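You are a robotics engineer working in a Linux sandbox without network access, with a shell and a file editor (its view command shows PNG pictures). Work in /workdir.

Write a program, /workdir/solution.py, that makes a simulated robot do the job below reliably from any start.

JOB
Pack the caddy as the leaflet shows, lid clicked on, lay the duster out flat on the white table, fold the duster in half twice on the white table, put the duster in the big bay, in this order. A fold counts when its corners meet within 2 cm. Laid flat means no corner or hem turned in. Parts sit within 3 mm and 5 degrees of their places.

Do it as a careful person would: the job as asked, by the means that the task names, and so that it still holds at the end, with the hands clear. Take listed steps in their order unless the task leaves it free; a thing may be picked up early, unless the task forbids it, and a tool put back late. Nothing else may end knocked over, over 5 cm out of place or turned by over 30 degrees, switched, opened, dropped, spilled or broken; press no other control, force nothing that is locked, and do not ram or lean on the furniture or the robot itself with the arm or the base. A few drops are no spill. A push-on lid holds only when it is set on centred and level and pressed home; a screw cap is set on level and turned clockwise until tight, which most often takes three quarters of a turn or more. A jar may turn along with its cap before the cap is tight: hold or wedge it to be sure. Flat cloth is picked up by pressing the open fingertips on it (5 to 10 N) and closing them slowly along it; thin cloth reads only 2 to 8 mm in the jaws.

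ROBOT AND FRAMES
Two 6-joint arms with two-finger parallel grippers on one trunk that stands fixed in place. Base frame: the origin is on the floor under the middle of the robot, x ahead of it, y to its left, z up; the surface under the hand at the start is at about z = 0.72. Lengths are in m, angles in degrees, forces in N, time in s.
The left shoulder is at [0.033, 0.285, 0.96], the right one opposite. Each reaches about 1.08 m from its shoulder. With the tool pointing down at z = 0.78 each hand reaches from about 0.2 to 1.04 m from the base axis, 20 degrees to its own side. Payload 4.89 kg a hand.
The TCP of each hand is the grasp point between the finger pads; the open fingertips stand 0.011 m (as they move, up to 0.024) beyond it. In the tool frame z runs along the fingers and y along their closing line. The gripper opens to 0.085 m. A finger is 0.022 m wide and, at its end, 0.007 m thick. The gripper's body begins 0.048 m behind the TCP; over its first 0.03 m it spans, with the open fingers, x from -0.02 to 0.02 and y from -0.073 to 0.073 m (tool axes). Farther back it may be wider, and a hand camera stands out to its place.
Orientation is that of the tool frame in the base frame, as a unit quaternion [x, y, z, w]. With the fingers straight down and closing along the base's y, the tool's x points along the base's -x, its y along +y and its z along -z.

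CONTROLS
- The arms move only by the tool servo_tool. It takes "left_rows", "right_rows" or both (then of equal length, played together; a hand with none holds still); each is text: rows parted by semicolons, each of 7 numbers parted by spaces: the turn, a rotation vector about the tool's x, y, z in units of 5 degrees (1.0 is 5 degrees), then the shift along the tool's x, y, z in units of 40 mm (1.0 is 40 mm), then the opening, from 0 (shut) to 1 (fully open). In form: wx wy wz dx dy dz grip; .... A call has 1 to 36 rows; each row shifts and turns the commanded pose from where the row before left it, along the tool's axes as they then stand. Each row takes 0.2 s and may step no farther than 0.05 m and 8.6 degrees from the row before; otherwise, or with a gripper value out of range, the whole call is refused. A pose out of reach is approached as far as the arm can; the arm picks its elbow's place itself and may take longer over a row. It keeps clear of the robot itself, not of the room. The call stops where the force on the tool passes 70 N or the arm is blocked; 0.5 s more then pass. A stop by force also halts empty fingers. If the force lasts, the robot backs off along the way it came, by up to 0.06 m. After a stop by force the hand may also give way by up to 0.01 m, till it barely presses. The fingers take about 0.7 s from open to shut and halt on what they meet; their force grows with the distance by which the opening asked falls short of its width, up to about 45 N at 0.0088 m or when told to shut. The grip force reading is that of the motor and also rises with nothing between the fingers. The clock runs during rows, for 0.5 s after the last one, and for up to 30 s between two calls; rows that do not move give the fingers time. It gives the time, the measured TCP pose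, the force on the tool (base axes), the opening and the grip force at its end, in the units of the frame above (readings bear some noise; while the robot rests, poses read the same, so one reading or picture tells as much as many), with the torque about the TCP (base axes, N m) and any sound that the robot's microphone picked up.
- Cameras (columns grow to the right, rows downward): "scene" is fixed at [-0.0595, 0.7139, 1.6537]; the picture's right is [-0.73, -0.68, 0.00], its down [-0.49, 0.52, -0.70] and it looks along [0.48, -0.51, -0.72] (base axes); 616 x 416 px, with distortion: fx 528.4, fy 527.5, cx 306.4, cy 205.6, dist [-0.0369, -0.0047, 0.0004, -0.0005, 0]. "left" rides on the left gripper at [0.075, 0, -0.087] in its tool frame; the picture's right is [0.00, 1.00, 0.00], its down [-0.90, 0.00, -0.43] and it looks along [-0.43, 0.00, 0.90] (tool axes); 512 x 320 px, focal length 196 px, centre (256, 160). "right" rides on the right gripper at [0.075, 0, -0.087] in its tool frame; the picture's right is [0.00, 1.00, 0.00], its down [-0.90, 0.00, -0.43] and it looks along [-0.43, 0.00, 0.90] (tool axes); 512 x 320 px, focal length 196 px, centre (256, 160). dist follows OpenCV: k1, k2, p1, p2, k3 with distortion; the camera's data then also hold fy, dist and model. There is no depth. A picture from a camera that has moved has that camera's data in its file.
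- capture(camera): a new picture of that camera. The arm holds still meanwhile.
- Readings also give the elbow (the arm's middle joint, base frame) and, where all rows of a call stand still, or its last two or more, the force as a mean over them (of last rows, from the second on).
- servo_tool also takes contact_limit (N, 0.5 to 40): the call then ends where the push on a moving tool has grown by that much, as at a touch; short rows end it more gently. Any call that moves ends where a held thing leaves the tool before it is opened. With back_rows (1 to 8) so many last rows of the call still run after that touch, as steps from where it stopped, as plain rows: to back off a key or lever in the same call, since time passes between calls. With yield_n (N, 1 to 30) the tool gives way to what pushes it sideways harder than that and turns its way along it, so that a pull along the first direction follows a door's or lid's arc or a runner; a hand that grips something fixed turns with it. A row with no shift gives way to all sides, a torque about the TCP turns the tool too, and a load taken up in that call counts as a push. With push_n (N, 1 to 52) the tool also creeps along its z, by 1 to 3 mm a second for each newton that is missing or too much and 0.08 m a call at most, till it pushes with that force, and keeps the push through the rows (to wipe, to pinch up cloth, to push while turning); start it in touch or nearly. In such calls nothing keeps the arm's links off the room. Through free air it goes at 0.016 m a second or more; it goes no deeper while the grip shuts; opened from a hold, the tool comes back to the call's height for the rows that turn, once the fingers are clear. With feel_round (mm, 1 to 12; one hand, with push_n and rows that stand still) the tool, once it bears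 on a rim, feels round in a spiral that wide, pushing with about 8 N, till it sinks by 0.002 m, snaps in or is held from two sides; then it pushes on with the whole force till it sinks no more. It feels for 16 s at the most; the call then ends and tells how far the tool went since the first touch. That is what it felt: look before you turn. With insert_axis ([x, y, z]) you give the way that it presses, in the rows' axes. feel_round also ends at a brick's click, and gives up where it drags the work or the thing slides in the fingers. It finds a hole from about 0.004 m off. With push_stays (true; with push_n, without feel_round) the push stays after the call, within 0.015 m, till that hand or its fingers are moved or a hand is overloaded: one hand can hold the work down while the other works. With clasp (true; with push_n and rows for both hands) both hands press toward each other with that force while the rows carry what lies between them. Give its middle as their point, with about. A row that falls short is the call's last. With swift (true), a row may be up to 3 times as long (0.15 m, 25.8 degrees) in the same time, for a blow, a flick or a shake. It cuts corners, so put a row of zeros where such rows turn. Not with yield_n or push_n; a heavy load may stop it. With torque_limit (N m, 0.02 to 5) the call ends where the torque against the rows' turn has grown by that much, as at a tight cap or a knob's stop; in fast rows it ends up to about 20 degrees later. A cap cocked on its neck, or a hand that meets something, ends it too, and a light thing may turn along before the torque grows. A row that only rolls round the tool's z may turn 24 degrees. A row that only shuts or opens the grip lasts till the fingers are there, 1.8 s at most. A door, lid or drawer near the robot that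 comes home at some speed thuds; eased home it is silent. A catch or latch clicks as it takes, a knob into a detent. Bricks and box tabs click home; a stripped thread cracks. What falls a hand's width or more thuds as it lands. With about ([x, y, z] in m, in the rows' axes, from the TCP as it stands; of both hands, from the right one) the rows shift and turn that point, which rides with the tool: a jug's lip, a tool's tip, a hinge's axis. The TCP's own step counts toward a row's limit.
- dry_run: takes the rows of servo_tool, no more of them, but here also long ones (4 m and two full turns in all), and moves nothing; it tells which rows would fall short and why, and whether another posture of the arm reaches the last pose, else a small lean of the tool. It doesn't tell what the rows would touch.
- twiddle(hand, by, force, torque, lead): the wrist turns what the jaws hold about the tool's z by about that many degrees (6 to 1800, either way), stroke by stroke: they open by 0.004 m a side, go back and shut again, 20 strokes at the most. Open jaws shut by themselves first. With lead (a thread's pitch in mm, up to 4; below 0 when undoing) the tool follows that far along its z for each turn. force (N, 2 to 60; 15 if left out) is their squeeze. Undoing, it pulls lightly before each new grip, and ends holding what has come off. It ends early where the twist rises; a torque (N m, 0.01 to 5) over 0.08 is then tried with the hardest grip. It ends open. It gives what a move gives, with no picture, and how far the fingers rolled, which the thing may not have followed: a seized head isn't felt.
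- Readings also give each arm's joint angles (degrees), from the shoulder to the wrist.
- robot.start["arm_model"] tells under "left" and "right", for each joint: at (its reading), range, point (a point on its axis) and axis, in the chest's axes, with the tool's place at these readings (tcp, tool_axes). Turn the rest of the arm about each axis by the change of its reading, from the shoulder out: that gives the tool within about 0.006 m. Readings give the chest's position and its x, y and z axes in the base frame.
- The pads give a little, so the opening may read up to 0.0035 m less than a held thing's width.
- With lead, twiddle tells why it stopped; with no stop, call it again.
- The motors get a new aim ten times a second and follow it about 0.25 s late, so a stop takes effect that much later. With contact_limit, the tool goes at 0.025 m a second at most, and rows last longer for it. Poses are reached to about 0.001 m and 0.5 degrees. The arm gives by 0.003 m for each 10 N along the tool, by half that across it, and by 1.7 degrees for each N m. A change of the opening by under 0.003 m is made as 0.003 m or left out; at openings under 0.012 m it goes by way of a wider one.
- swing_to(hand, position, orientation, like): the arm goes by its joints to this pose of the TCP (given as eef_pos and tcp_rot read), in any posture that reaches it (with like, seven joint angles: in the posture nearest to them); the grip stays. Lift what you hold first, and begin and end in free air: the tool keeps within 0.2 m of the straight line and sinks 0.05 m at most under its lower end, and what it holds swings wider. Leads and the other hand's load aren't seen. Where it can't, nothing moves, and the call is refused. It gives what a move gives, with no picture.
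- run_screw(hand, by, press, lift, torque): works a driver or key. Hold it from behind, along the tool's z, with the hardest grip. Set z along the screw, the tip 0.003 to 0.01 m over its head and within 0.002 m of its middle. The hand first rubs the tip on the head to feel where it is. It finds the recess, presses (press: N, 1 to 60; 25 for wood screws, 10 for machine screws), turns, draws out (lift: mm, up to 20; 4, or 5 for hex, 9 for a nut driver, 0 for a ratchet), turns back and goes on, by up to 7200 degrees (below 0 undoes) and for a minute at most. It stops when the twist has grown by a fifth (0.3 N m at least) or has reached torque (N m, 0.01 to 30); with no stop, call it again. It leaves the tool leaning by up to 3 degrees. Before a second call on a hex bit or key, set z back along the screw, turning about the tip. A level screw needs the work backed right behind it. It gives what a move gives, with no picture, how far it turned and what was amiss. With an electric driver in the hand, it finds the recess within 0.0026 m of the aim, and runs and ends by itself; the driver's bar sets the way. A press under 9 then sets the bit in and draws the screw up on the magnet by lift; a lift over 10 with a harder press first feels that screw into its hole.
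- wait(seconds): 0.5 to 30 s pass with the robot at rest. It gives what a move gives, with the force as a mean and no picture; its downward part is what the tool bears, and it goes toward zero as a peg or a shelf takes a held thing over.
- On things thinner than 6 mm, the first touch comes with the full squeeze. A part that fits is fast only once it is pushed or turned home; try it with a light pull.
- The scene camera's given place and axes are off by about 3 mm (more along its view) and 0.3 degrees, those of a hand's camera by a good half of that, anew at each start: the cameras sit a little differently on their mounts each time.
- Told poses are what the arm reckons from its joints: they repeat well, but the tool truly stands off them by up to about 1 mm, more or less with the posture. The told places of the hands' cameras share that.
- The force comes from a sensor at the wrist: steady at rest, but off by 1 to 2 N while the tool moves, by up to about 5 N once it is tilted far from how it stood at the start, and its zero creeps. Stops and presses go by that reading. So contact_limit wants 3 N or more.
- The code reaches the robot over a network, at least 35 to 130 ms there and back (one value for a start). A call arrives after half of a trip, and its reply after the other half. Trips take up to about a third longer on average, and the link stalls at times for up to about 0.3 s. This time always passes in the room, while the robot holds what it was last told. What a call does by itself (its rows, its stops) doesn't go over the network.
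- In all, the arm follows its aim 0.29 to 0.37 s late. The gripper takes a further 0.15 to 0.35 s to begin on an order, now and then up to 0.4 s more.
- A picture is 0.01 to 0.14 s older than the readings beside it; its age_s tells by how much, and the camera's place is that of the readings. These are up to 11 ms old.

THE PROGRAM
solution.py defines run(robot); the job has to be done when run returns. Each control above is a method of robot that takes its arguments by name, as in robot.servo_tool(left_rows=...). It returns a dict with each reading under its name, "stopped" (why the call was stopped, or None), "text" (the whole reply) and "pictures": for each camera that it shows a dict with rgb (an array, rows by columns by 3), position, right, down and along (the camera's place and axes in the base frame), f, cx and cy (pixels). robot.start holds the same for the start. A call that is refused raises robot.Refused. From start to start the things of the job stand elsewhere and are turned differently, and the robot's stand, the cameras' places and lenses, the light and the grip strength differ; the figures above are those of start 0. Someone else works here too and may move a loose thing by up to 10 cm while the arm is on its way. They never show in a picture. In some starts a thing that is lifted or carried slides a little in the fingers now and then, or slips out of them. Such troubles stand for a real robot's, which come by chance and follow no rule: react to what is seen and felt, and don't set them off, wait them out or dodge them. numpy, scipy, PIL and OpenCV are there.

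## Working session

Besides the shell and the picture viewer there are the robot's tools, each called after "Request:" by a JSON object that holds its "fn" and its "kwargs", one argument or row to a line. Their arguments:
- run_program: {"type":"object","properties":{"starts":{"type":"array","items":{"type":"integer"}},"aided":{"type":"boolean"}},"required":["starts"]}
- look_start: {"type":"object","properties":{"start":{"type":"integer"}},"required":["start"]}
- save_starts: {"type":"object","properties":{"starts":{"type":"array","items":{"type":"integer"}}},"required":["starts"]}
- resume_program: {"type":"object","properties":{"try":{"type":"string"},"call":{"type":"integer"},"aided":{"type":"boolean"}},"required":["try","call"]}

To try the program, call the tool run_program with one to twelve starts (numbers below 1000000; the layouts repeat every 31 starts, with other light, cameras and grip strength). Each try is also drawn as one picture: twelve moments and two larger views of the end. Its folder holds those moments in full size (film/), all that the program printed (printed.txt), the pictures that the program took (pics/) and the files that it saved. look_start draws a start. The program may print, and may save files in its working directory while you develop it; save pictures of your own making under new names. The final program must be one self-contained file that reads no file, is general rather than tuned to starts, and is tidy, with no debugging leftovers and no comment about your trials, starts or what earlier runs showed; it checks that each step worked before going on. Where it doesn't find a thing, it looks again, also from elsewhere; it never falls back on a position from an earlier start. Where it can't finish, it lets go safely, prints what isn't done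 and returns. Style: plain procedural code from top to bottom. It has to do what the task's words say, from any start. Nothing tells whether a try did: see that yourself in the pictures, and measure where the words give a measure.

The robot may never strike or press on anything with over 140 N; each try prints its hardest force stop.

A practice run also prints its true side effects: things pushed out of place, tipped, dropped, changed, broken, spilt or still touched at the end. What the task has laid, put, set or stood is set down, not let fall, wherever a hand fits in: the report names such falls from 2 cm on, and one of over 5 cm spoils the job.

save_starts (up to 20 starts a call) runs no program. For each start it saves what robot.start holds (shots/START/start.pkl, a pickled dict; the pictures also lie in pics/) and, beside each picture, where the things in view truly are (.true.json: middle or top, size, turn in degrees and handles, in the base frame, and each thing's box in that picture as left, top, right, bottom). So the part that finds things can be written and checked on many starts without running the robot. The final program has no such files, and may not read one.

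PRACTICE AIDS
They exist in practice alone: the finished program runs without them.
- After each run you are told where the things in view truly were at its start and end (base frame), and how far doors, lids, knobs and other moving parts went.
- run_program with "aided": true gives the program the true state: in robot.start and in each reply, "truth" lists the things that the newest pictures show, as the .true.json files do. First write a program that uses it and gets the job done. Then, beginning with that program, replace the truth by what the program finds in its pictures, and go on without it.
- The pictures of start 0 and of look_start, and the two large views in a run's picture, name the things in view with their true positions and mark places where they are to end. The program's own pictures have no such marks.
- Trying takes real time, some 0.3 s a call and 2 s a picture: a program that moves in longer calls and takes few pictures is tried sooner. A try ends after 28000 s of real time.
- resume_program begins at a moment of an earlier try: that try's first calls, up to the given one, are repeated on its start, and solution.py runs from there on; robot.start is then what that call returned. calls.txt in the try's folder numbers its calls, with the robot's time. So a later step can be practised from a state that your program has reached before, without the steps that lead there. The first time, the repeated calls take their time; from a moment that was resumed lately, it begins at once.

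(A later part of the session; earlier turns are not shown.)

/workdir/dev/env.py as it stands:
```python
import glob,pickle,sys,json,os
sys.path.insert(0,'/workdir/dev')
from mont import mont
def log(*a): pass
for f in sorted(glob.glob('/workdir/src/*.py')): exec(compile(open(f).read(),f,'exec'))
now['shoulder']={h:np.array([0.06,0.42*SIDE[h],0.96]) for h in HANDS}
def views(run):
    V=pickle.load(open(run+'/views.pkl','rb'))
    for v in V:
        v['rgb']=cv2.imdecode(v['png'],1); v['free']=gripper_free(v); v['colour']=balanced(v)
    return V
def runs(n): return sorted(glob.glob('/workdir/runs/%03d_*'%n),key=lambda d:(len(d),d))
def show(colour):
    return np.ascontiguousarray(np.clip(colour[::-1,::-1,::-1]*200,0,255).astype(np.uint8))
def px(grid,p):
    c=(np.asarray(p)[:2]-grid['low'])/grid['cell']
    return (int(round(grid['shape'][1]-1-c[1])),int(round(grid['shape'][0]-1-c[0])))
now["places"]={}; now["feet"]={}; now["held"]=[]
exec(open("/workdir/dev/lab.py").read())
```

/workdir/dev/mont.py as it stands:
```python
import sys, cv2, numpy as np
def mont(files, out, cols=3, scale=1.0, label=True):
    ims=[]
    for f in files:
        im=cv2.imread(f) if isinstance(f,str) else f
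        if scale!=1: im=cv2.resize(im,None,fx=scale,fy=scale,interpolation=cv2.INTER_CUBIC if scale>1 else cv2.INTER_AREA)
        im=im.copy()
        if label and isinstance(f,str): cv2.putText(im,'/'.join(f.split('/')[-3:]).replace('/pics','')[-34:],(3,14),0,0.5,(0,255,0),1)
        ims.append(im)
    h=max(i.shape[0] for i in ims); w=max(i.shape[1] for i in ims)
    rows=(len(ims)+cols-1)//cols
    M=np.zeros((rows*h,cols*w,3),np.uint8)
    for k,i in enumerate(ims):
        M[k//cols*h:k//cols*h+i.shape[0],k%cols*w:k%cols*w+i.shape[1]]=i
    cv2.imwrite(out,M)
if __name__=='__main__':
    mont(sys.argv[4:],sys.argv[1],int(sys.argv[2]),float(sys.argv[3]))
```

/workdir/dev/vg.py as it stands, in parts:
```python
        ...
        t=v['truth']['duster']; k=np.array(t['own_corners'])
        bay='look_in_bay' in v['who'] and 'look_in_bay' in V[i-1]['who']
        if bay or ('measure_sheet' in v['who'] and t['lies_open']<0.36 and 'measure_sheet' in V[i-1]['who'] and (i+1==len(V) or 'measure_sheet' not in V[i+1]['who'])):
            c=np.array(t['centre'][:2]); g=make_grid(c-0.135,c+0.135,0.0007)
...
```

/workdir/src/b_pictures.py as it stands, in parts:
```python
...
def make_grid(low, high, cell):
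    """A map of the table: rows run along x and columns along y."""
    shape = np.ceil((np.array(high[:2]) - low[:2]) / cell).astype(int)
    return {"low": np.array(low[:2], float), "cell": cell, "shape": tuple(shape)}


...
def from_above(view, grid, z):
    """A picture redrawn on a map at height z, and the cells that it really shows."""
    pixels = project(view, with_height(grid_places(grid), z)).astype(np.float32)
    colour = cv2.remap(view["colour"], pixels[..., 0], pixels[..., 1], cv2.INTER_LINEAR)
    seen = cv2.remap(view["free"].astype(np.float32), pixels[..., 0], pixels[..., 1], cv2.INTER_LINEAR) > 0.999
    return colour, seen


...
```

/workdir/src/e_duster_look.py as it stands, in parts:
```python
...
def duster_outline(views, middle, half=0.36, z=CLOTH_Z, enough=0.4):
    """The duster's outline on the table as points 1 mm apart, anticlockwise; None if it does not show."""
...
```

View /workdir/view/a.png

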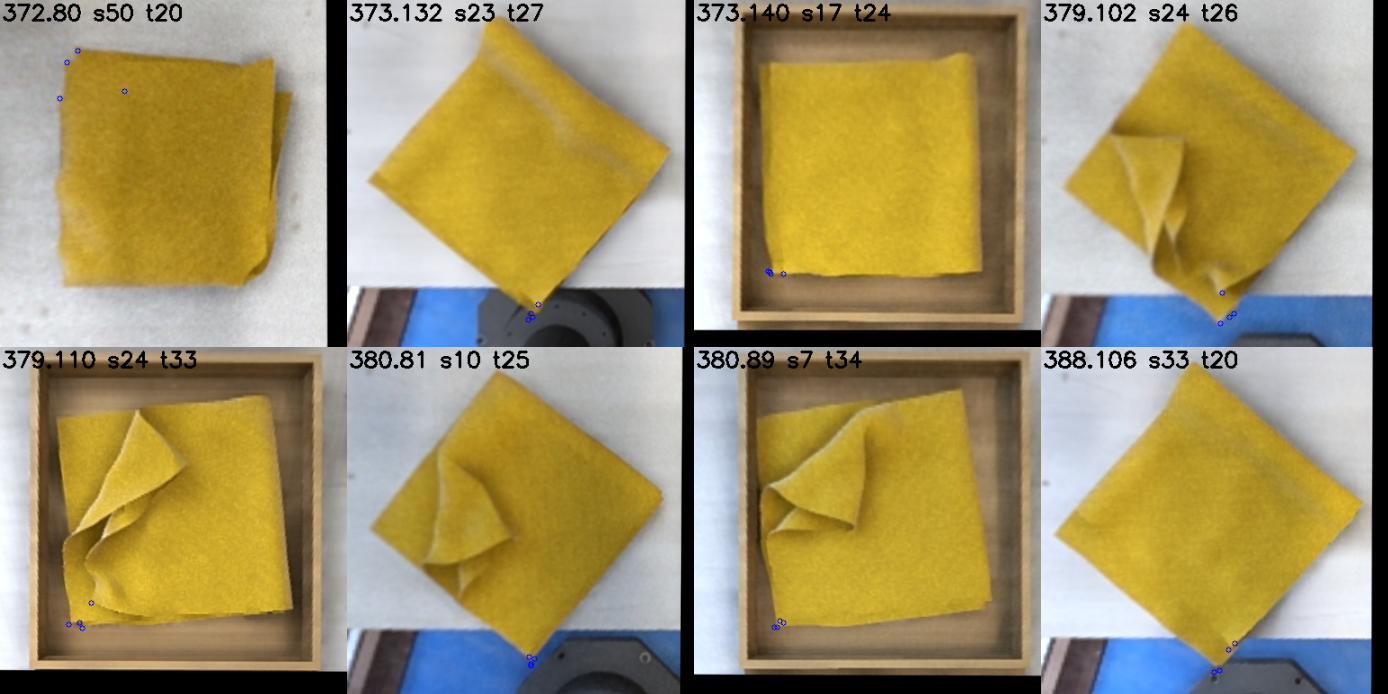

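```bash
cd /workdir; cat dev/ed.py
cd dev; cat > t.py <<'E'
from env import *
def rough(v,middle,z):
    outline=duster_outline([v],middle,0.17,z)
    grid=make_grid(middle-0.15,middle+0.15,0.001)
    inside=cv2.fillPoly(np.zeros(grid['shape'],np.uint8),[np.round((outline-grid['low'])/0.001).astype(np.int32)[:,::-1]],1)
    inside=ndimage.distance_transform_edt(inside)>16
    b=np.log(from_above(v,grid,z)[0][...,:2].mean(-1)+0.02)
    c=cv2.GaussianBlur(b,(0,0),5)-cv2.GaussianBlur(b,(0,0),1.3)
    return [int((c[inside]>t).sum()) for t in (0.04,0.06,0.1)]
for n in (69,70,71,73,74,75):
  for d in runs(n):
    V=views(d); out=[]
    for i,v in enumerate(V):
        if 'duster' not in v['truth']: continue
        t=v['truth']['duster']
        if ('look_in_bay' in v['who'] or 'measure_sheet' in v['who']) and t['lies_open']<0.36:
            out.append(rough(v,np.array(t['centre'][:2]),0.729 if 'look_in_bay' in v['who'] else 0.724))
    if out: print(d[-12:],str(out).replace(', ',' '))
E
python3 t.py
```

```text
def sub(f,a,b):
    s=open(f).read(); assert s.count(a)==1,(f,a,s.count(a)); open(f,'w').write(s.replace(a,b))
def cut(f,a,b,new=''):
    s=open(f).read(); i=s.index(a); j=s.index(b,i) if b else len(s); open(f,'w').write(s[:i]+new+s[j:])
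A='src/a_motion.py'; B='src/b_pictures.py'; C='src/c_things.py'; D='src/d_packing.py'; E='src/e_duster_look.py'; F='src/f_duster.py'
069_start319 [[0 0 0] [0 0 0] [0 0 0] [7 5 0]]
070_start319 [[0 0 0] [0 0 0] [1716 1109 416] [1961 1177 363]]
073_start319 [[0 0 0] [0 0 0] [0 0 0] [0 0 0] [0 0 0] [0 0 0]]
074_start319 [[0 0 0] [0 0 0] [0 0 0] [0 0 0] [0 0 0] [0 0 0] [0 0 0] [4 0 0]]
075_start372 [[27 0 0] [26 0 0]]
075_start373 [[1 0 0] [4 0 0] [2 0 0] [0 0 0] [0 0 0] [11 0 0] [5 0 0] [0 0 0] [0 0 0]]
075_start379 [[1077 635 228] [1285 942 411] [1633 1167 557] [1589 1120 496] [1193 716 293] [1141 642 257] [1672 1257 625] [1802 1382 727]]
075_start380 [[1159 838 434] [1064 821 421] [1404 1104 659] [1337 1064 607] [1102 762 286] [1073 672 217] [1453 1184 667] [1526 1256 714]]
075_start388 [[126 10 0] [177 68 3] [70 20 0] [46 17 0] [0 0 0] [41 0 0] [5 0 0]]
```

```bash
cd /workdir; wc -l src/*.py dev/lab.py; cat src/a_motion.py src/b_pictures.py
```

```text
   261 src/a_motion.py
   109 src/b_pictures.py
   380 src/c_things.py
   529 src/d_packing.py
    93 src/e_duster_look.py
   637 src/f_duster.py
   259 src/g_folds.py
    44 src/h_run.py
    80 dev/lab.py
  2392 total
"""Pack the polishing caddy, then lay out the duster, fold it twice and put it in the big bay."""
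import math

import cv2
import numpy as np
from scipy import ndimage
from scipy.optimize import least_squares
from scipy.spatial.transform import Rotation

HANDS = ("left", "right")
SIDE = {"left": 1.0, "right": -1.0}
TABLE_Z = 0.72
FULL_OPEN = 0.085
CAMERA_ON_TOOL = np.array([0.075, 0.0, -0.087])

# What the program knows: the newest readings, what each hand was last told, and what it has seen.
now = {}


class Trouble(Exception):
    """A step that could not be done."""


# ---------------------------------------------------------------- geometry
# A pose is [x, y, z, yaw, lean x, lean y]: the TCP, the turn about the fingers' axis (0: closing
# along the base's y), and the degrees by which the fingers point ahead and to the left of down.

def unit(v):
    v = np.asarray(v, float)
    return v / max(np.linalg.norm(v), 1e-12)


def length(v):
    return float(np.linalg.norm(v))


def heading(v):
    return math.degrees(math.atan2(v[1], v[0]))


def toward(degrees):
    return np.array([math.cos(math.radians(degrees)), math.sin(math.radians(degrees))])


def leftward(v):
    return np.array([-v[1], v[0]])


def wrap(angle, period=360.0):
    return (angle + period / 2) % period - period / 2


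def turn(vector_in_degrees):
    return Rotation.from_rotvec(vector_in_degrees, degrees=True).as_matrix()


def pose(xy, z, yaw=0.0, lean=(0.0, 0.0)):
    return np.array([xy[0], xy[1], z, yaw, lean[0], lean[1]], float)


def raised(p, by):
    return p + [0, 0, by, 0, 0, 0]


def at_height(p, z):
    return raised(p, z - p[2])


def shifted(p, by):
    return p + [by[0], by[1], 0, 0, 0, 0]


def spun(v, degrees):
    v, (c, s) = np.asarray(v, float), toward(degrees)
    return np.stack([c * v[..., 0] - s * v[..., 1], s * v[..., 0] + c * v[..., 1]], -1)


def axes(p):
    return turn([p[5], -p[4], 0]) @ turn([0, 0, p[3]]) @ np.diag([-1.0, 1.0, -1.0])


def pose_from_axes(position, frame, near_yaw):
    z = frame[:, 2]
    lean = unit(z[:2]) * math.degrees(math.atan2(length(z[:2]), -z[2]))
    upright = turn([lean[1], -lean[0], 0]).T @ frame
    return pose(position, position[2], near_yaw + wrap(heading(-upright[:, 0]) - near_yaw), lean)


def tip_length(width):
    """How far the fingertips stand beyond the TCP at an opening; they swing on an arc."""
    return math.sqrt(0.057 ** 2 - (width / 2 - 0.006) ** 2) - 0.0327


def tips_pose(xy, z, yaw, lean, gap):
    """The pose that puts the lowest edge of the fingertips at height z over xy."""
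    p = pose(xy, z, yaw, lean)
    frame = axes(p)
    p[:3] -= frame[:, 2] * tip_length(gap)
    return raised(p, 0.011 * abs(frame[2, 0]) + (gap / 2 + 0.007) * abs(frame[2, 1]))


def arm_stretch(hand, p):
    """For a pose: how far the wrist is from the shoulder, and the angle of the last joint."""
    frame = axes(p)
    wrist = p[:3] - 0.242 * frame[:, 2] - now["shoulder"][hand]
    offset = math.degrees(math.asin(min(1.0, 0.134 / length(wrist[:2]))))
    ahead = toward(heading(wrist) + SIDE[hand] * offset)
    across = np.append(leftward(ahead), 0.0)
    link = unit(np.cross(frame[:, 2], across))
    inner = wrist - 0.1 * link
    roll = math.degrees(math.atan2(-link @ frame[:, 1], -link @ frame[:, 0]))
    rough = p[3] - heading(ahead)
    return math.hypot(inner[:2] @ ahead, inner[2]), rough + wrap(roll - rough)


def reachable(hand, p):
    stretch, roll = arm_stretch(hand, p)
    return 0.165 < stretch < 0.805 and abs(roll) < 168


def outward(hand, p):
    return unit(p[:2] - now["shoulder"][hand][:2])


def leaned_to_reach(hand, p):
    """The pose, with the fingers pointing away from the shoulder or toward it as far as is needed to reach it."""
    way = outward(hand, p) * (1 if arm_stretch(hand, p)[0] > 0.5 else -1)
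    for extra in range(0, 46, 3):
        leaned = np.concatenate([p[:4], p[4:] + extra * way])
        if 0.16 < arm_stretch(hand, leaned)[0] < 0.8:
            break
    return leaned


def level_poses(hand, xy, z, yaw, gap, lean=(0.0, 0.0), stroke=(0.0, 0.0), most=35):
    """The poses that have both fingertips level over xy and stay in reach through a stroke, the most upright first."""
    for extra in sorted(range(-most, most + 1, 5), key=abs):
        p = tips_pose(xy, z, yaw, np.array(lean) + toward(yaw) * extra, gap)
        if reachable(hand, p) and reachable(hand, shifted(p, stroke)):
            yield p


def level_pose(*arguments):
    return next(level_poses(*arguments), None)


def rest_pose(hand):
    return pose([0.45, 0.45 if hand == "left" else -0.57], 1.08)


# ---------------------------------------------------------------- moving

def note(reply):
    now.update({key: value for key, value in reply.items() if key != "pictures"})
    now["clicks"] += sum(sound in line for line in reply.get("text", "").splitlines() if line.startswith("heard")
                         for sound in ("snap", "click"))
    return reply


def where(hand):
    frame = Rotation.from_quat(now[hand + "_tcp_rot"]).as_matrix()
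    return pose_from_axes(np.array(now[hand + "_eef_pos"]), frame, now["yaw"][hand])


def tips(hand):
    p = where(hand)
    return p[:3] + axes(p)[:, 2] * tip_length(width(hand))


def width(hand):
    return now[hand + "_grip_width"]


def force(hand):
    return np.array(now[hand + "_force"])


def row_text(a, b, opening):
    frame = axes(a)
    spin = Rotation.from_matrix(frame.T @ axes(b)).as_rotvec(degrees=True) / 5
    shift = frame.T @ (b[:3] - a[:3]) / 0.04
    return " ".join("%.5f" % v for v in (*spin, *shift, min(1.0, max(0.0, opening / FULL_OPEN))))


def play(robot, paths, **options):
    """Play, for each hand, a list of (pose, opening), one a row. Gives why it stopped, or None."""
    count = len(next(iter(paths.values())))
    last = {hand: where(hand) for hand in paths}
    for first in range(0, count, 36):
        rows = {}
        for hand, path in paths.items():
            texts = []
            for p, opening in path[first:first + 36]:
                texts.append(row_text(last[hand], p, opening))
                last[hand], now["opening"][hand] = p, opening
            rows[hand + "_rows"] = ";".join(texts)
        reply = note(robot.servo_tool(**rows, **options))
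        for hand in paths:
            now["yaw"][hand] = (now["yaw"][hand] + last[hand][3]) / 2
            now["yaw"][hand] = where(hand)[3]
        if reply["stopped"]:
            return reply["stopped"]
    return None


def move(robot, routes, speed=0.22, rest=0, opening=None, **options):
    """Move the hands together through their lists of poses, with a soft start and end."""
    routes = {hand: np.vstack([where(hand), route]) for hand, route in routes.items()}
    cost = np.zeros(len(next(iter(routes.values()))) - 1)
    for route in routes.values():
        legs = np.diff(route, axis=0)
        turning = np.abs(legs[:, 3]) + np.linalg.norm(legs[:, 4:], axis=1)
        cost = np.maximum(cost, np.maximum(np.linalg.norm(legs[:, :3], axis=1) / (0.2 * speed), turning / 8.3))
    marks = np.concatenate([[0.0], np.cumsum(cost + 1e-6)])
    strides = np.ones(max(1, math.ceil(marks[-1])))
    if marks[-1] > 2:
        strides = np.concatenate([[0.5], strides[1:], [0.5]])
    times = np.cumsum(np.concatenate([strides, np.zeros(rest)])) / strides.sum() * marks[-1]
    paths = {}
    for hand, route in routes.items():
        gap = now["opening"][hand] if opening is None else opening
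        paths[hand] = [(p, gap) for p in np.stack([np.interp(times, marks, c) for c in route.T], 1)]
    return play(robot, paths, **options)


def miss(hand, p):
    """How far the hand is from a pose, with 1 degree counted as 1 mm."""
    error = where(hand) - p
    return max(length(error[:3]), length(error[3:]) / 1000)


def go(robot, routes, within=0.008, **options):
    """Move through free air and make sure that the hands got there."""
    stopped = move(robot, routes, **options)
    if stopped and "left the tool" in stopped and min(now["opening"][hand] for hand in routes) > 0.004:
        stopped = move(robot, routes, **options)
    ends = {hand: np.atleast_2d(route)[-1] for hand, route in routes.items()}
    if not stopped and any(miss(hand, end) > within - 0.002 for hand, end in ends.items()):
        stopped = move(robot, ends, **{**options, "rest": 1})
    if stopped or any(miss(hand, end) > within for hand, end in ends.items()):
        raise Trouble("the arm did not get where it was sent" + (" (%s)" % stopped if stopped else ""))


def set_jaws(robot, hands, opening, rows=1, **options):
    paths = {}
    for hand in hands:
        gaps = np.linspace(min(width(hand), FULL_OPEN), opening, rows + 1)[1:]
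        paths[hand] = [(where(hand), gap) for gap in gaps]
    return play(robot, paths, **options)


def begin(robot):
    now.clear()
    now.update({"clicks": 0, "places": {}, "feet": {}, "in holder": {"brush", "stick"}, "packed": [], "jaws off": 0.0, "felt": 0.0,
                "spine": np.zeros(2), "open": np.zeros(2), "last way": np.zeros(2), "chance": np.random.default_rng(0)})
    note(robot.start)
    now["mount"] = {hand: np.zeros(6) for hand in HANDS}
    now["yaw"] = {hand: 0.0 for hand in HANDS}
    now["opening"] = {hand: FULL_OPEN for hand in HANDS}
    chest = np.array(robot.start["chest position"])
    now["shoulder"] = {hand: chest + [0.06, 0.42 * SIDE[hand], 0.0] for hand in HANDS}


# ---------------------------------------------------------------- pictures

def snap(robot, hand):
    """A picture from a hand's camera, with the hand's pose and a mask of what its gripper leaves free."""
    view = dict(robot.capture(camera=hand)["pictures"][hand])
    view["hand"], view["pose"], view["width"] = hand, where(hand), width(hand)
    view = remounted(view, now["mount"][hand])
    view["free"] = gripper_free(view)
    view["colour"] = balanced(view)
    return view


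def remounted(view, error):
    """The view from a camera that sits off by this shift (m) and turn (degrees) in its own axes."""
    frame = np.stack([view["right"], view["down"], view["along"]], 1).astype(float)
    right, down, along = (frame @ turn(error[3:])).T
    return dict(view, position=view["position"] + frame @ error[:3], right=right, down=down, along=along)


def gripper_free(view):
    """Where in a hand's picture the gripper itself is not."""
    rows, columns = view["rgb"].shape[:2]
    half = view["width"] / 2
    reach = tip_length(view["width"])
    hidden = np.zeros((rows, columns), np.uint8)
    frame, tcp = axes(view["pose"]), view["pose"][:3]
    pad = [(x, y, z) for x in (-0.014, 0.014) for y in (half - 0.002, half + 0.011) for z in (reach + 0.003, -0.02)]
    link = [(x, y, z) for x in (-0.016, 0.018) for y, z in ((half - 0.003, reach - 0.03), (half + 0.022, reach - 0.026),
                                                           (0.075, -0.06), (0.012, -0.055))]
    body = [(x, y, z) for x in (-0.03, 0.022) for y in (0.0, 0.045) for z in (-0.046, -0.06)]
    for part in (pad, link, body):
        for side in (-1, 1):
            points = project(view, tcp + (np.array(part) * [1, side, 1]) @ frame.T)
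            cv2.fillConvexPoly(hidden, cv2.convexHull(np.round(points).astype(np.int32)), 1)
    return hidden == 0


def balanced(view):
    """The picture's colours, scaled so that the white table reads about (1, 1, 1)."""
    rgb = view["rgb"].astype(np.float32)
    pixels = rgb[view["free"]][::7]
    red, green, blue = pixels.T
    total = red + green + blue + 1
    pale = (np.abs((red - blue) / total - 0.04) < 0.085) & (np.abs((2 * green - red - blue) / total) < 0.05) & (blue > 70)
    if pale.mean() > 0.1:
        now["white", view["hand"]] = np.median(pixels[pale], axis=0)
    return rgb / now.get(("white", view["hand"]), np.float32([195, 183, 170]))


def project(view, points):
    """The pixels (column, row) at which points of the base frame show."""
    d = np.asarray(points, float) - view["position"]
    depth = np.maximum(d @ view["along"], 1e-3)
    return np.stack([view["f"] * (d @ view["right"]) / depth + view["cx"] - 0.5,
                     view["f"] * (d @ view["down"]) / depth + view["cy"] - 0.5], -1)


def on_level(view, pixels, z):
    """The points at height z that show at these pixels."""
    pixels = np.asarray(pixels, float)
    rays = (view["along"] + (pixels[..., :1] + 0.5 - view["cx"]) / view["f"] * view["right"]
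            + (pixels[..., 1:] + 0.5 - view["cy"]) / view["f"] * view["down"])
    return view["position"] + rays * (z - view["position"][2]) / np.minimum(rays[..., 2:], -1e-3)


def make_grid(low, high, cell):
    """A map of the table: rows run along x and columns along y."""
    shape = np.ceil((np.array(high[:2]) - low[:2]) / cell).astype(int)
    return {"low": np.array(low[:2], float), "cell": cell, "shape": tuple(shape)}


def grid_places(grid, cells=None):
    cells = np.moveaxis(np.indices(grid["shape"]), 0, -1) if cells is None else np.asarray(cells, float)
    return grid["low"] + cells * grid["cell"]


def grid_sample(grid, values, places, outside=0.0):
    cells = (np.asarray(places, float)[..., :2] - grid["low"]) / grid["cell"]
    return ndimage.map_coordinates(values.astype(np.float32), np.moveaxis(np.atleast_2d(cells), -1, 0),
                                   order=1, cval=outside)


def with_height(places, z):
    places = np.asarray(places, float)[..., :2]
    return np.concatenate([places, np.full(places.shape[:-1] + (1,), z)], -1)


def from_above(view, grid, z):
    """A picture redrawn on a map at height z, and the cells that it really shows."""
    pixels = project(view, with_height(grid_places(grid), z)).astype(np.float32)
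    colour = cv2.remap(view["colour"], pixels[..., 0], pixels[..., 1], cv2.INTER_LINEAR)
    seen = cv2.remap(view["free"].astype(np.float32), pixels[..., 0], pixels[..., 1], cv2.INTER_LINEAR) > 0.999
    return colour, seen


def viewpoint(hand, target, height, yaw=0.0, slant=0.0):
    """A pose from which the camera, this high over the target, has it in the picture's clear upper part."""
    ahead = toward(yaw)
    for back in np.arange(0.0, 0.5, 0.03):
        away = unit(np.array(target[:2]) - now["shoulder"][hand][:2])
        camera = np.append(target[:2] - ahead * height * math.tan(math.radians(slant)) - away * back, TABLE_Z + height)
        sight = np.array(target[:2]) - camera[:2]
        p = pose(camera, 0.0, yaw, unit(sight) * math.degrees(math.atan2(length(sight), height)) - 10 * ahead)
        p[:3] = camera - axes(p) @ CAMERA_ON_TOOL
        if arm_stretch(hand, p)[0] < 0.8:
            break
    return p
```

```bash
cd /workdir; cat dev/lab.py dev/build.py dev/env.py; cat src/h_run.py
```

```text
import os
LIMIT = 1e9; SKEW_OK = 0.009; BRUSH = 0.57; CURL_SIDE = 1; FOLD_GAP = 0.049; PLEAT_STEP = 0.00015; PLEAT_SHARE = 0.55; PLEAT_LATER = 0.7; PLEAT_GAIN = 20; FOLD_GAPS = (0.06, 0.07); FOLD_INSET = 0.022; TWO_HANDS = 1; ACROSS = 0.0; FOLD_PUSH = 12; FOLD_RUN = 0.22; BAY_OVERHANG = 0.01; BAY_SHARE = 0.5; BAY_PUSH = 12; ROUNDS = 11; STROKE_PUSH = 8; STROKE_BACK = 0.034; STROKE_STEP = -0.002; FOLD_SHORT = (-0.013, -0.005); BAY_BITE = 0.06; FOLD_OUT = 0.0; SECOND_INSET = 0.06; SAME_EDGE = 1; PREPRESS = 1; BAY_INSET = 0; PINCH_PUSH = 12; SHARE = 0.35
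def K():
    return np.array(TRUTH['duster']['own_corners'])
def meet(tag, say=True):
    k = K()
    text = '%s %s z%s %s %s' % (tag, sorted(round(length(k[i] - k[j]) * 1000) for i in range(4) for j in range(i)), np.round(k[:, 2] * 1000 - 720).astype(int).tolist(), TRUTH['duster']['lies_open'], TRUTH['duster']['top_z'])
    log('MEET', text)
    if say: print(text)
def lab_begin(robot, caddy, holder, spot):
    begin(robot)
    now['opening'] = {h: FULL_OPEN for h in HANDS}
    for h in HANDS: now['yaw'][h] = where(h)[3]
    now['spot'] = now['duster'] = np.array(spot); now['heap'] = None; now['held'] = []; now['open sides'] = []
    now['packed'] = list(PARTS); note_caddy(np.array(caddy)); now['feet'] = {n: PARTS[n]['rest'] for n in PARTS}; now['places']['holder'] = np.array(holder)
    grid = make_grid(np.array(caddy[:2]) + [-0.195, -0.86], np.array(caddy[:2]) + [0.41, -0.2], 0.005); now['clear'] = (grid, np.ones(grid['shape'], bool))
def pop():
    lines = open('/workdir/dev/queue.txt').read().strip().split('\n')
    open('/workdir/dev/queue.txt', 'w').write('\n'.join(lines[1:]) + '\n')
    print(lines[0]); log('PARAMS', lines[0])
    V = eval('dict(%s)' % lines[0]); globals().update({k: v for k, v in V.items() if k.isupper()})
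    return V
def log_fold(lay, layers):
    k = K(); out = []
    for t, o in list(zip(lay['targets'], lay['targets'][::-1]))[:3 - layers]:
        q = k[np.argsort(np.linalg.norm(k[:, :2] - t, axis=1))[:2 * layers]]; q = q[np.argsort(q[:, 2])]
        side = unit(t - o); d = q[layers:] - q[:layers].mean(0)
        out += [[round(1000 * x) for x in (e[:2] @ lay['way'], e[:2] @ side, e[2])] for e in d]
    log('FOLDERR', layers, out)
def log_sheet(sheet):
    log("SHEET", sheet["area"] / DUSTER_SIDE ** 2, sheet["sides"], sheet["corner gaps"], sheet["hem gaps"], true_skew(sheet), np.round(K()[:, 2] * 1000 - 720))
def no_packing(robot):
    find_parts(robot, ("holder", "cork", "tin", "lid"), find_caddy(robot))
    for n in ('brush', 'stick'): now['places'].pop(n)
def log_measure(sheet, heights):
    k = K(); k = k[[np.argmin(np.linalg.norm(k[:, :2] - c, axis=1)) for c in sheet['corners']]]
    log("SHEET2", sheet["area"] / DUSTER_SIDE ** 2, sheet["sides"], sheet["corner gaps"], 'h', np.round(heights * 1000), 'true', np.round(k[:, 2] * 1000 - 720), np.round((k[:, :2] - sheet['corners']) * 1000))
def log_halves(tag, lay, layers):
    k = K(); hand = next(iter(lay['grips'])); c = np.mean([tips(h) for h in lay['grips']], 0)
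    out = spun(lay['grips'][hand]['out'], where(hand)[3] - lay['poses'][hand][3])
    if tag in ("land", "end"): out = lay["way"]
    if tag == 'pinch': now['k order'] = np.lexsort(((k[:, :2] - c[:2]) @ out, (k[:, :2] - c[:2]) @ leftward(out) * (layers == 1) > 0))
    q = k[now['k order']]
    text = '%s %s' % (tag, ' '.join('(%d %d %d)' % (round((x - c)[:2] @ out * 1000), round((x - c)[:2] @ leftward(out) * 1000), round(x[2] * 1000 - 720)) for x in q))
    log('HALVES', text)
    if now.get('say'): print('  ', text, [width(h) for h in lay['grips']])
COMB_WORTH = 3.0; FOLD_GAPS = ((0.07, 0.072), (0.07, 0.082, 0.066))
RNG = np.random.default_rng(1)
def uncurl_variant(sheet, i, tip, out):
    kind = int(RNG.integers(3)); inside = (0.012, 0.021, 0.016)[kind]
    if kind == 2:
        c = sheet['corners']; hems = sorted([unit(c[i] - c[i - 1]), unit(c[i] - c[i - 3])], key=lambda h: -abs(h[0]))
        out, tip = hems[0], tip - hems[1] * 0.016
    now['uncurl'] = (kind, K(), sheet['middle'])
    return tip, out, inside
def log_uncurl(tip):
    kind, k0, mid = now['uncurl']; i = int(np.argmin(np.linalg.norm(k0[:, :2] - tip, axis=1))); k = K(); o = unit(k0[i, :2] - mid)
    log('UNCURL', kind, i, 'z', round(k0[i, 2] * 1000 - 720), round(k[i, 2] * 1000 - 720), 'out', round((k - k0)[i, :2] @ o * 1000), 'aside', round((k - k0)[i, :2] @ leftward(o) * 1000), 'aim', round((tip - k0[i, :2]) @ o * 1000), 'top', TRUTH['duster']['top_z'])
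FOLD_PUSH = (12, 12); CREASE = True; FOLD_LOW = 0.016; HUNG = False; BAY_FURTHER = 0.012; ROUNDS = 30
FOLD_GAPS = ((0.07, 0.072), (0.07, 0.0701, 0.078, 0.066))
def spread(n):
    k = K(); d = sorted(length(k[i] - k[j]) for i in range(4) for j in range(i))
    return d[1] if n == 1 else d[-1]
TOGETHER = False; STRIDE = 0.004; BOTH = 0.0; OPEN_INSET = 0.022; OFFSET = 0.0
SCOOP_LEAN = 30.0; SCOOP_INSET = 0.05; OVERHANG = 0.016; LAND_SHORT = 0.008; FOLD_GAPS = ((0.049, 0.05), (0.07, 0.066)); CREASE = False
def say(tag):
    k = K(); o = now.setdefault('order', np.lexsort((k[:, 2], k[:, 1] > k[:, 1].mean())))
    print('%-6s' % tag, ' '.join('(%d %d %d)' % tuple(np.round(q * 1000 - [0, 0, 720])) for q in k[o]), 'top', TRUTH['duster']['top_z'], 'spread', round(spread(2) * 1000), now['clock'])

LAND_SHORT = 0.0; CORNER_OVERHANG = 0.027; BAY_REACH = 0.092
BAY_ROUTE = ((0.24, 0.27, 0.0), (0.235, 0.235, 0.0), (0.13, 0.125, -15.0), (0.045, 0.04, -30.0), (0.0, 0.02, -30.0))
SIDE_OK = 0.02; GAP_OK = 0.02; ATTEMPTS = 5; LIMIT = 760
def variant():
    global BAY_ROUTE
    k = int(now['clock'] * 10) % 2; log('VARIANT', k)
    BAY_ROUTE = (((0.24, 0.27, 0.0), (0.235, 0.235, 0.0), (0.13, 0.125, -15.0), (0.045, 0.04, -30.0), (0.0, 0.02, -30.0)),
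                 ((0.215, 0.27, 0.0), (0.21, 0.22, 0.0), (0.11, 0.12, -15.0), (0.028, 0.04, -30.0), (0.0, 0.02, -30.0)))[k]
BAY_REACH = 0.088
def say(tag):
    k = K(); log('SAY %-6s' % tag, ' '.join('(%d %d %d)' % tuple(np.round(q * 1000 - [0, 0, 720])) for q in k), 'top', TRUTH['duster']['top_z'], 'spread', round(spread(2) * 1000), now['clock'])
import sys,glob
parts=[a for a in sys.argv[1:] if a!='final']
src=sorted(glob.glob('/workdir/src/*.py'))
s=''.join(open(f).read() for f in src)
if 'final' in sys.argv:
    s=''.join(l for l in s.splitlines(True) if not l.rstrip().endswith('# dev'))
else:
    s+=''.join('\n\n'+open(f).read() for f in parts)+open('/workdir/dev/wrap.py').read()
open('/workdir/solution.py','w').write(s)
compile(s,'solution.py','exec')
import glob,pickle,sys,json,os
sys.path.insert(0,'/workdir/dev')
from mont import mont
def log(*a): pass
for f in sorted(glob.glob('/workdir/src/*.py')): exec(compile(open(f).read(),f,'exec'))
now['shoulder']={h:np.array([0.06,0.42*SIDE[h],0.96]) for h in HANDS}
def views(run):
    V=pickle.load(open(run+'/views.pkl','rb'))
    for v in V:
        v['rgb']=cv2.imdecode(v['png'],1); v['free']=gripper_free(v); v['colour']=balanced(v)
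    return V
def runs(n): return sorted(glob.glob('/workdir/runs/%03d_*'%n),key=lambda d:(len(d),d))
def show(colour):
    return np.ascontiguousarray(np.clip(colour[::-1,::-1,::-1]*200,0,255).astype(np.uint8))
def px(grid,p):
    c=(np.asarray(p)[:2]-grid['low'])/grid['cell']
    return (int(round(grid['shape'][1]-1-c[1])),int(round(grid['shape'][0]-1-c[0])))
now["places"]={}; now["feet"]={}; now["held"]=[]
exec(open("/workdir/dev/lab.py").read())


# ---------------------------------------------------------------- the job

def make_sure_of_fold(sheet, folds):
    """A fold that misses its mark leaves the outline too large, or notched at a corner."""
    wanted = np.array([0.5, 0.5, 1.0, 1.0] if folds == 1 else [0.5] * 4) * DUSTER_SIDE - 0.005
    log("CHECK", folds, np.sort(sheet["sides"]) - wanted, sheet["corner gaps"], sheet["hem gaps"]); meet("fold%d" % folds, False)  # dev
    if np.abs(np.sort(sheet["sides"]) - wanted).max() > SIDE_OK or sheet["corner gaps"].max() > GAP_OK:
        raise Trouble("the corners did not meet in fold %d" % folds)
    return sheet


def stow_duster(robot):
    """Lay out the duster, fold it twice and put it in the bay. A step that fails starts all that over."""
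    for _ in range(ATTEMPTS):
        sheet = lay_out_flat(robot)
        meet("flat", False); variant()  # dev
        try:
            sheet = make_sure_of_fold(fold_in_half(robot, sheet, 1), 1)
            sheet = make_sure_of_fold(fold_again(robot, sheet), 2)
            put_in_bay(robot, sheet)
            meet("bay")  # dev
            look_in_bay(robot)
            if now["clock"] < LIMIT - 200: take_from_bay(robot); continue  # dev
            return
        except Trouble as trouble:
            log("TROUBLE", trouble); meet("trouble", False)  # dev
            drop_everything(robot)
            draw_back(robot)
    raise Trouble("the duster would not fold")


def run(robot):
    begin(robot)
    undone = "The caddy is not packed, and the duster is not folded and put away"
    try:
        pack_caddy(robot)
        undone = "The duster is not folded and put away"
        find_work_spot(robot)
        stow_duster(robot)
    except (Trouble, robot.Refused) as trouble:
        print("%s: %s." % (undone, trouble))
    move(robot, {hand: [leaned_to_reach(hand, at_height(where(hand), max(0.95, where(hand)[2]))), rest_pose(hand)] for hand in HANDS})
```

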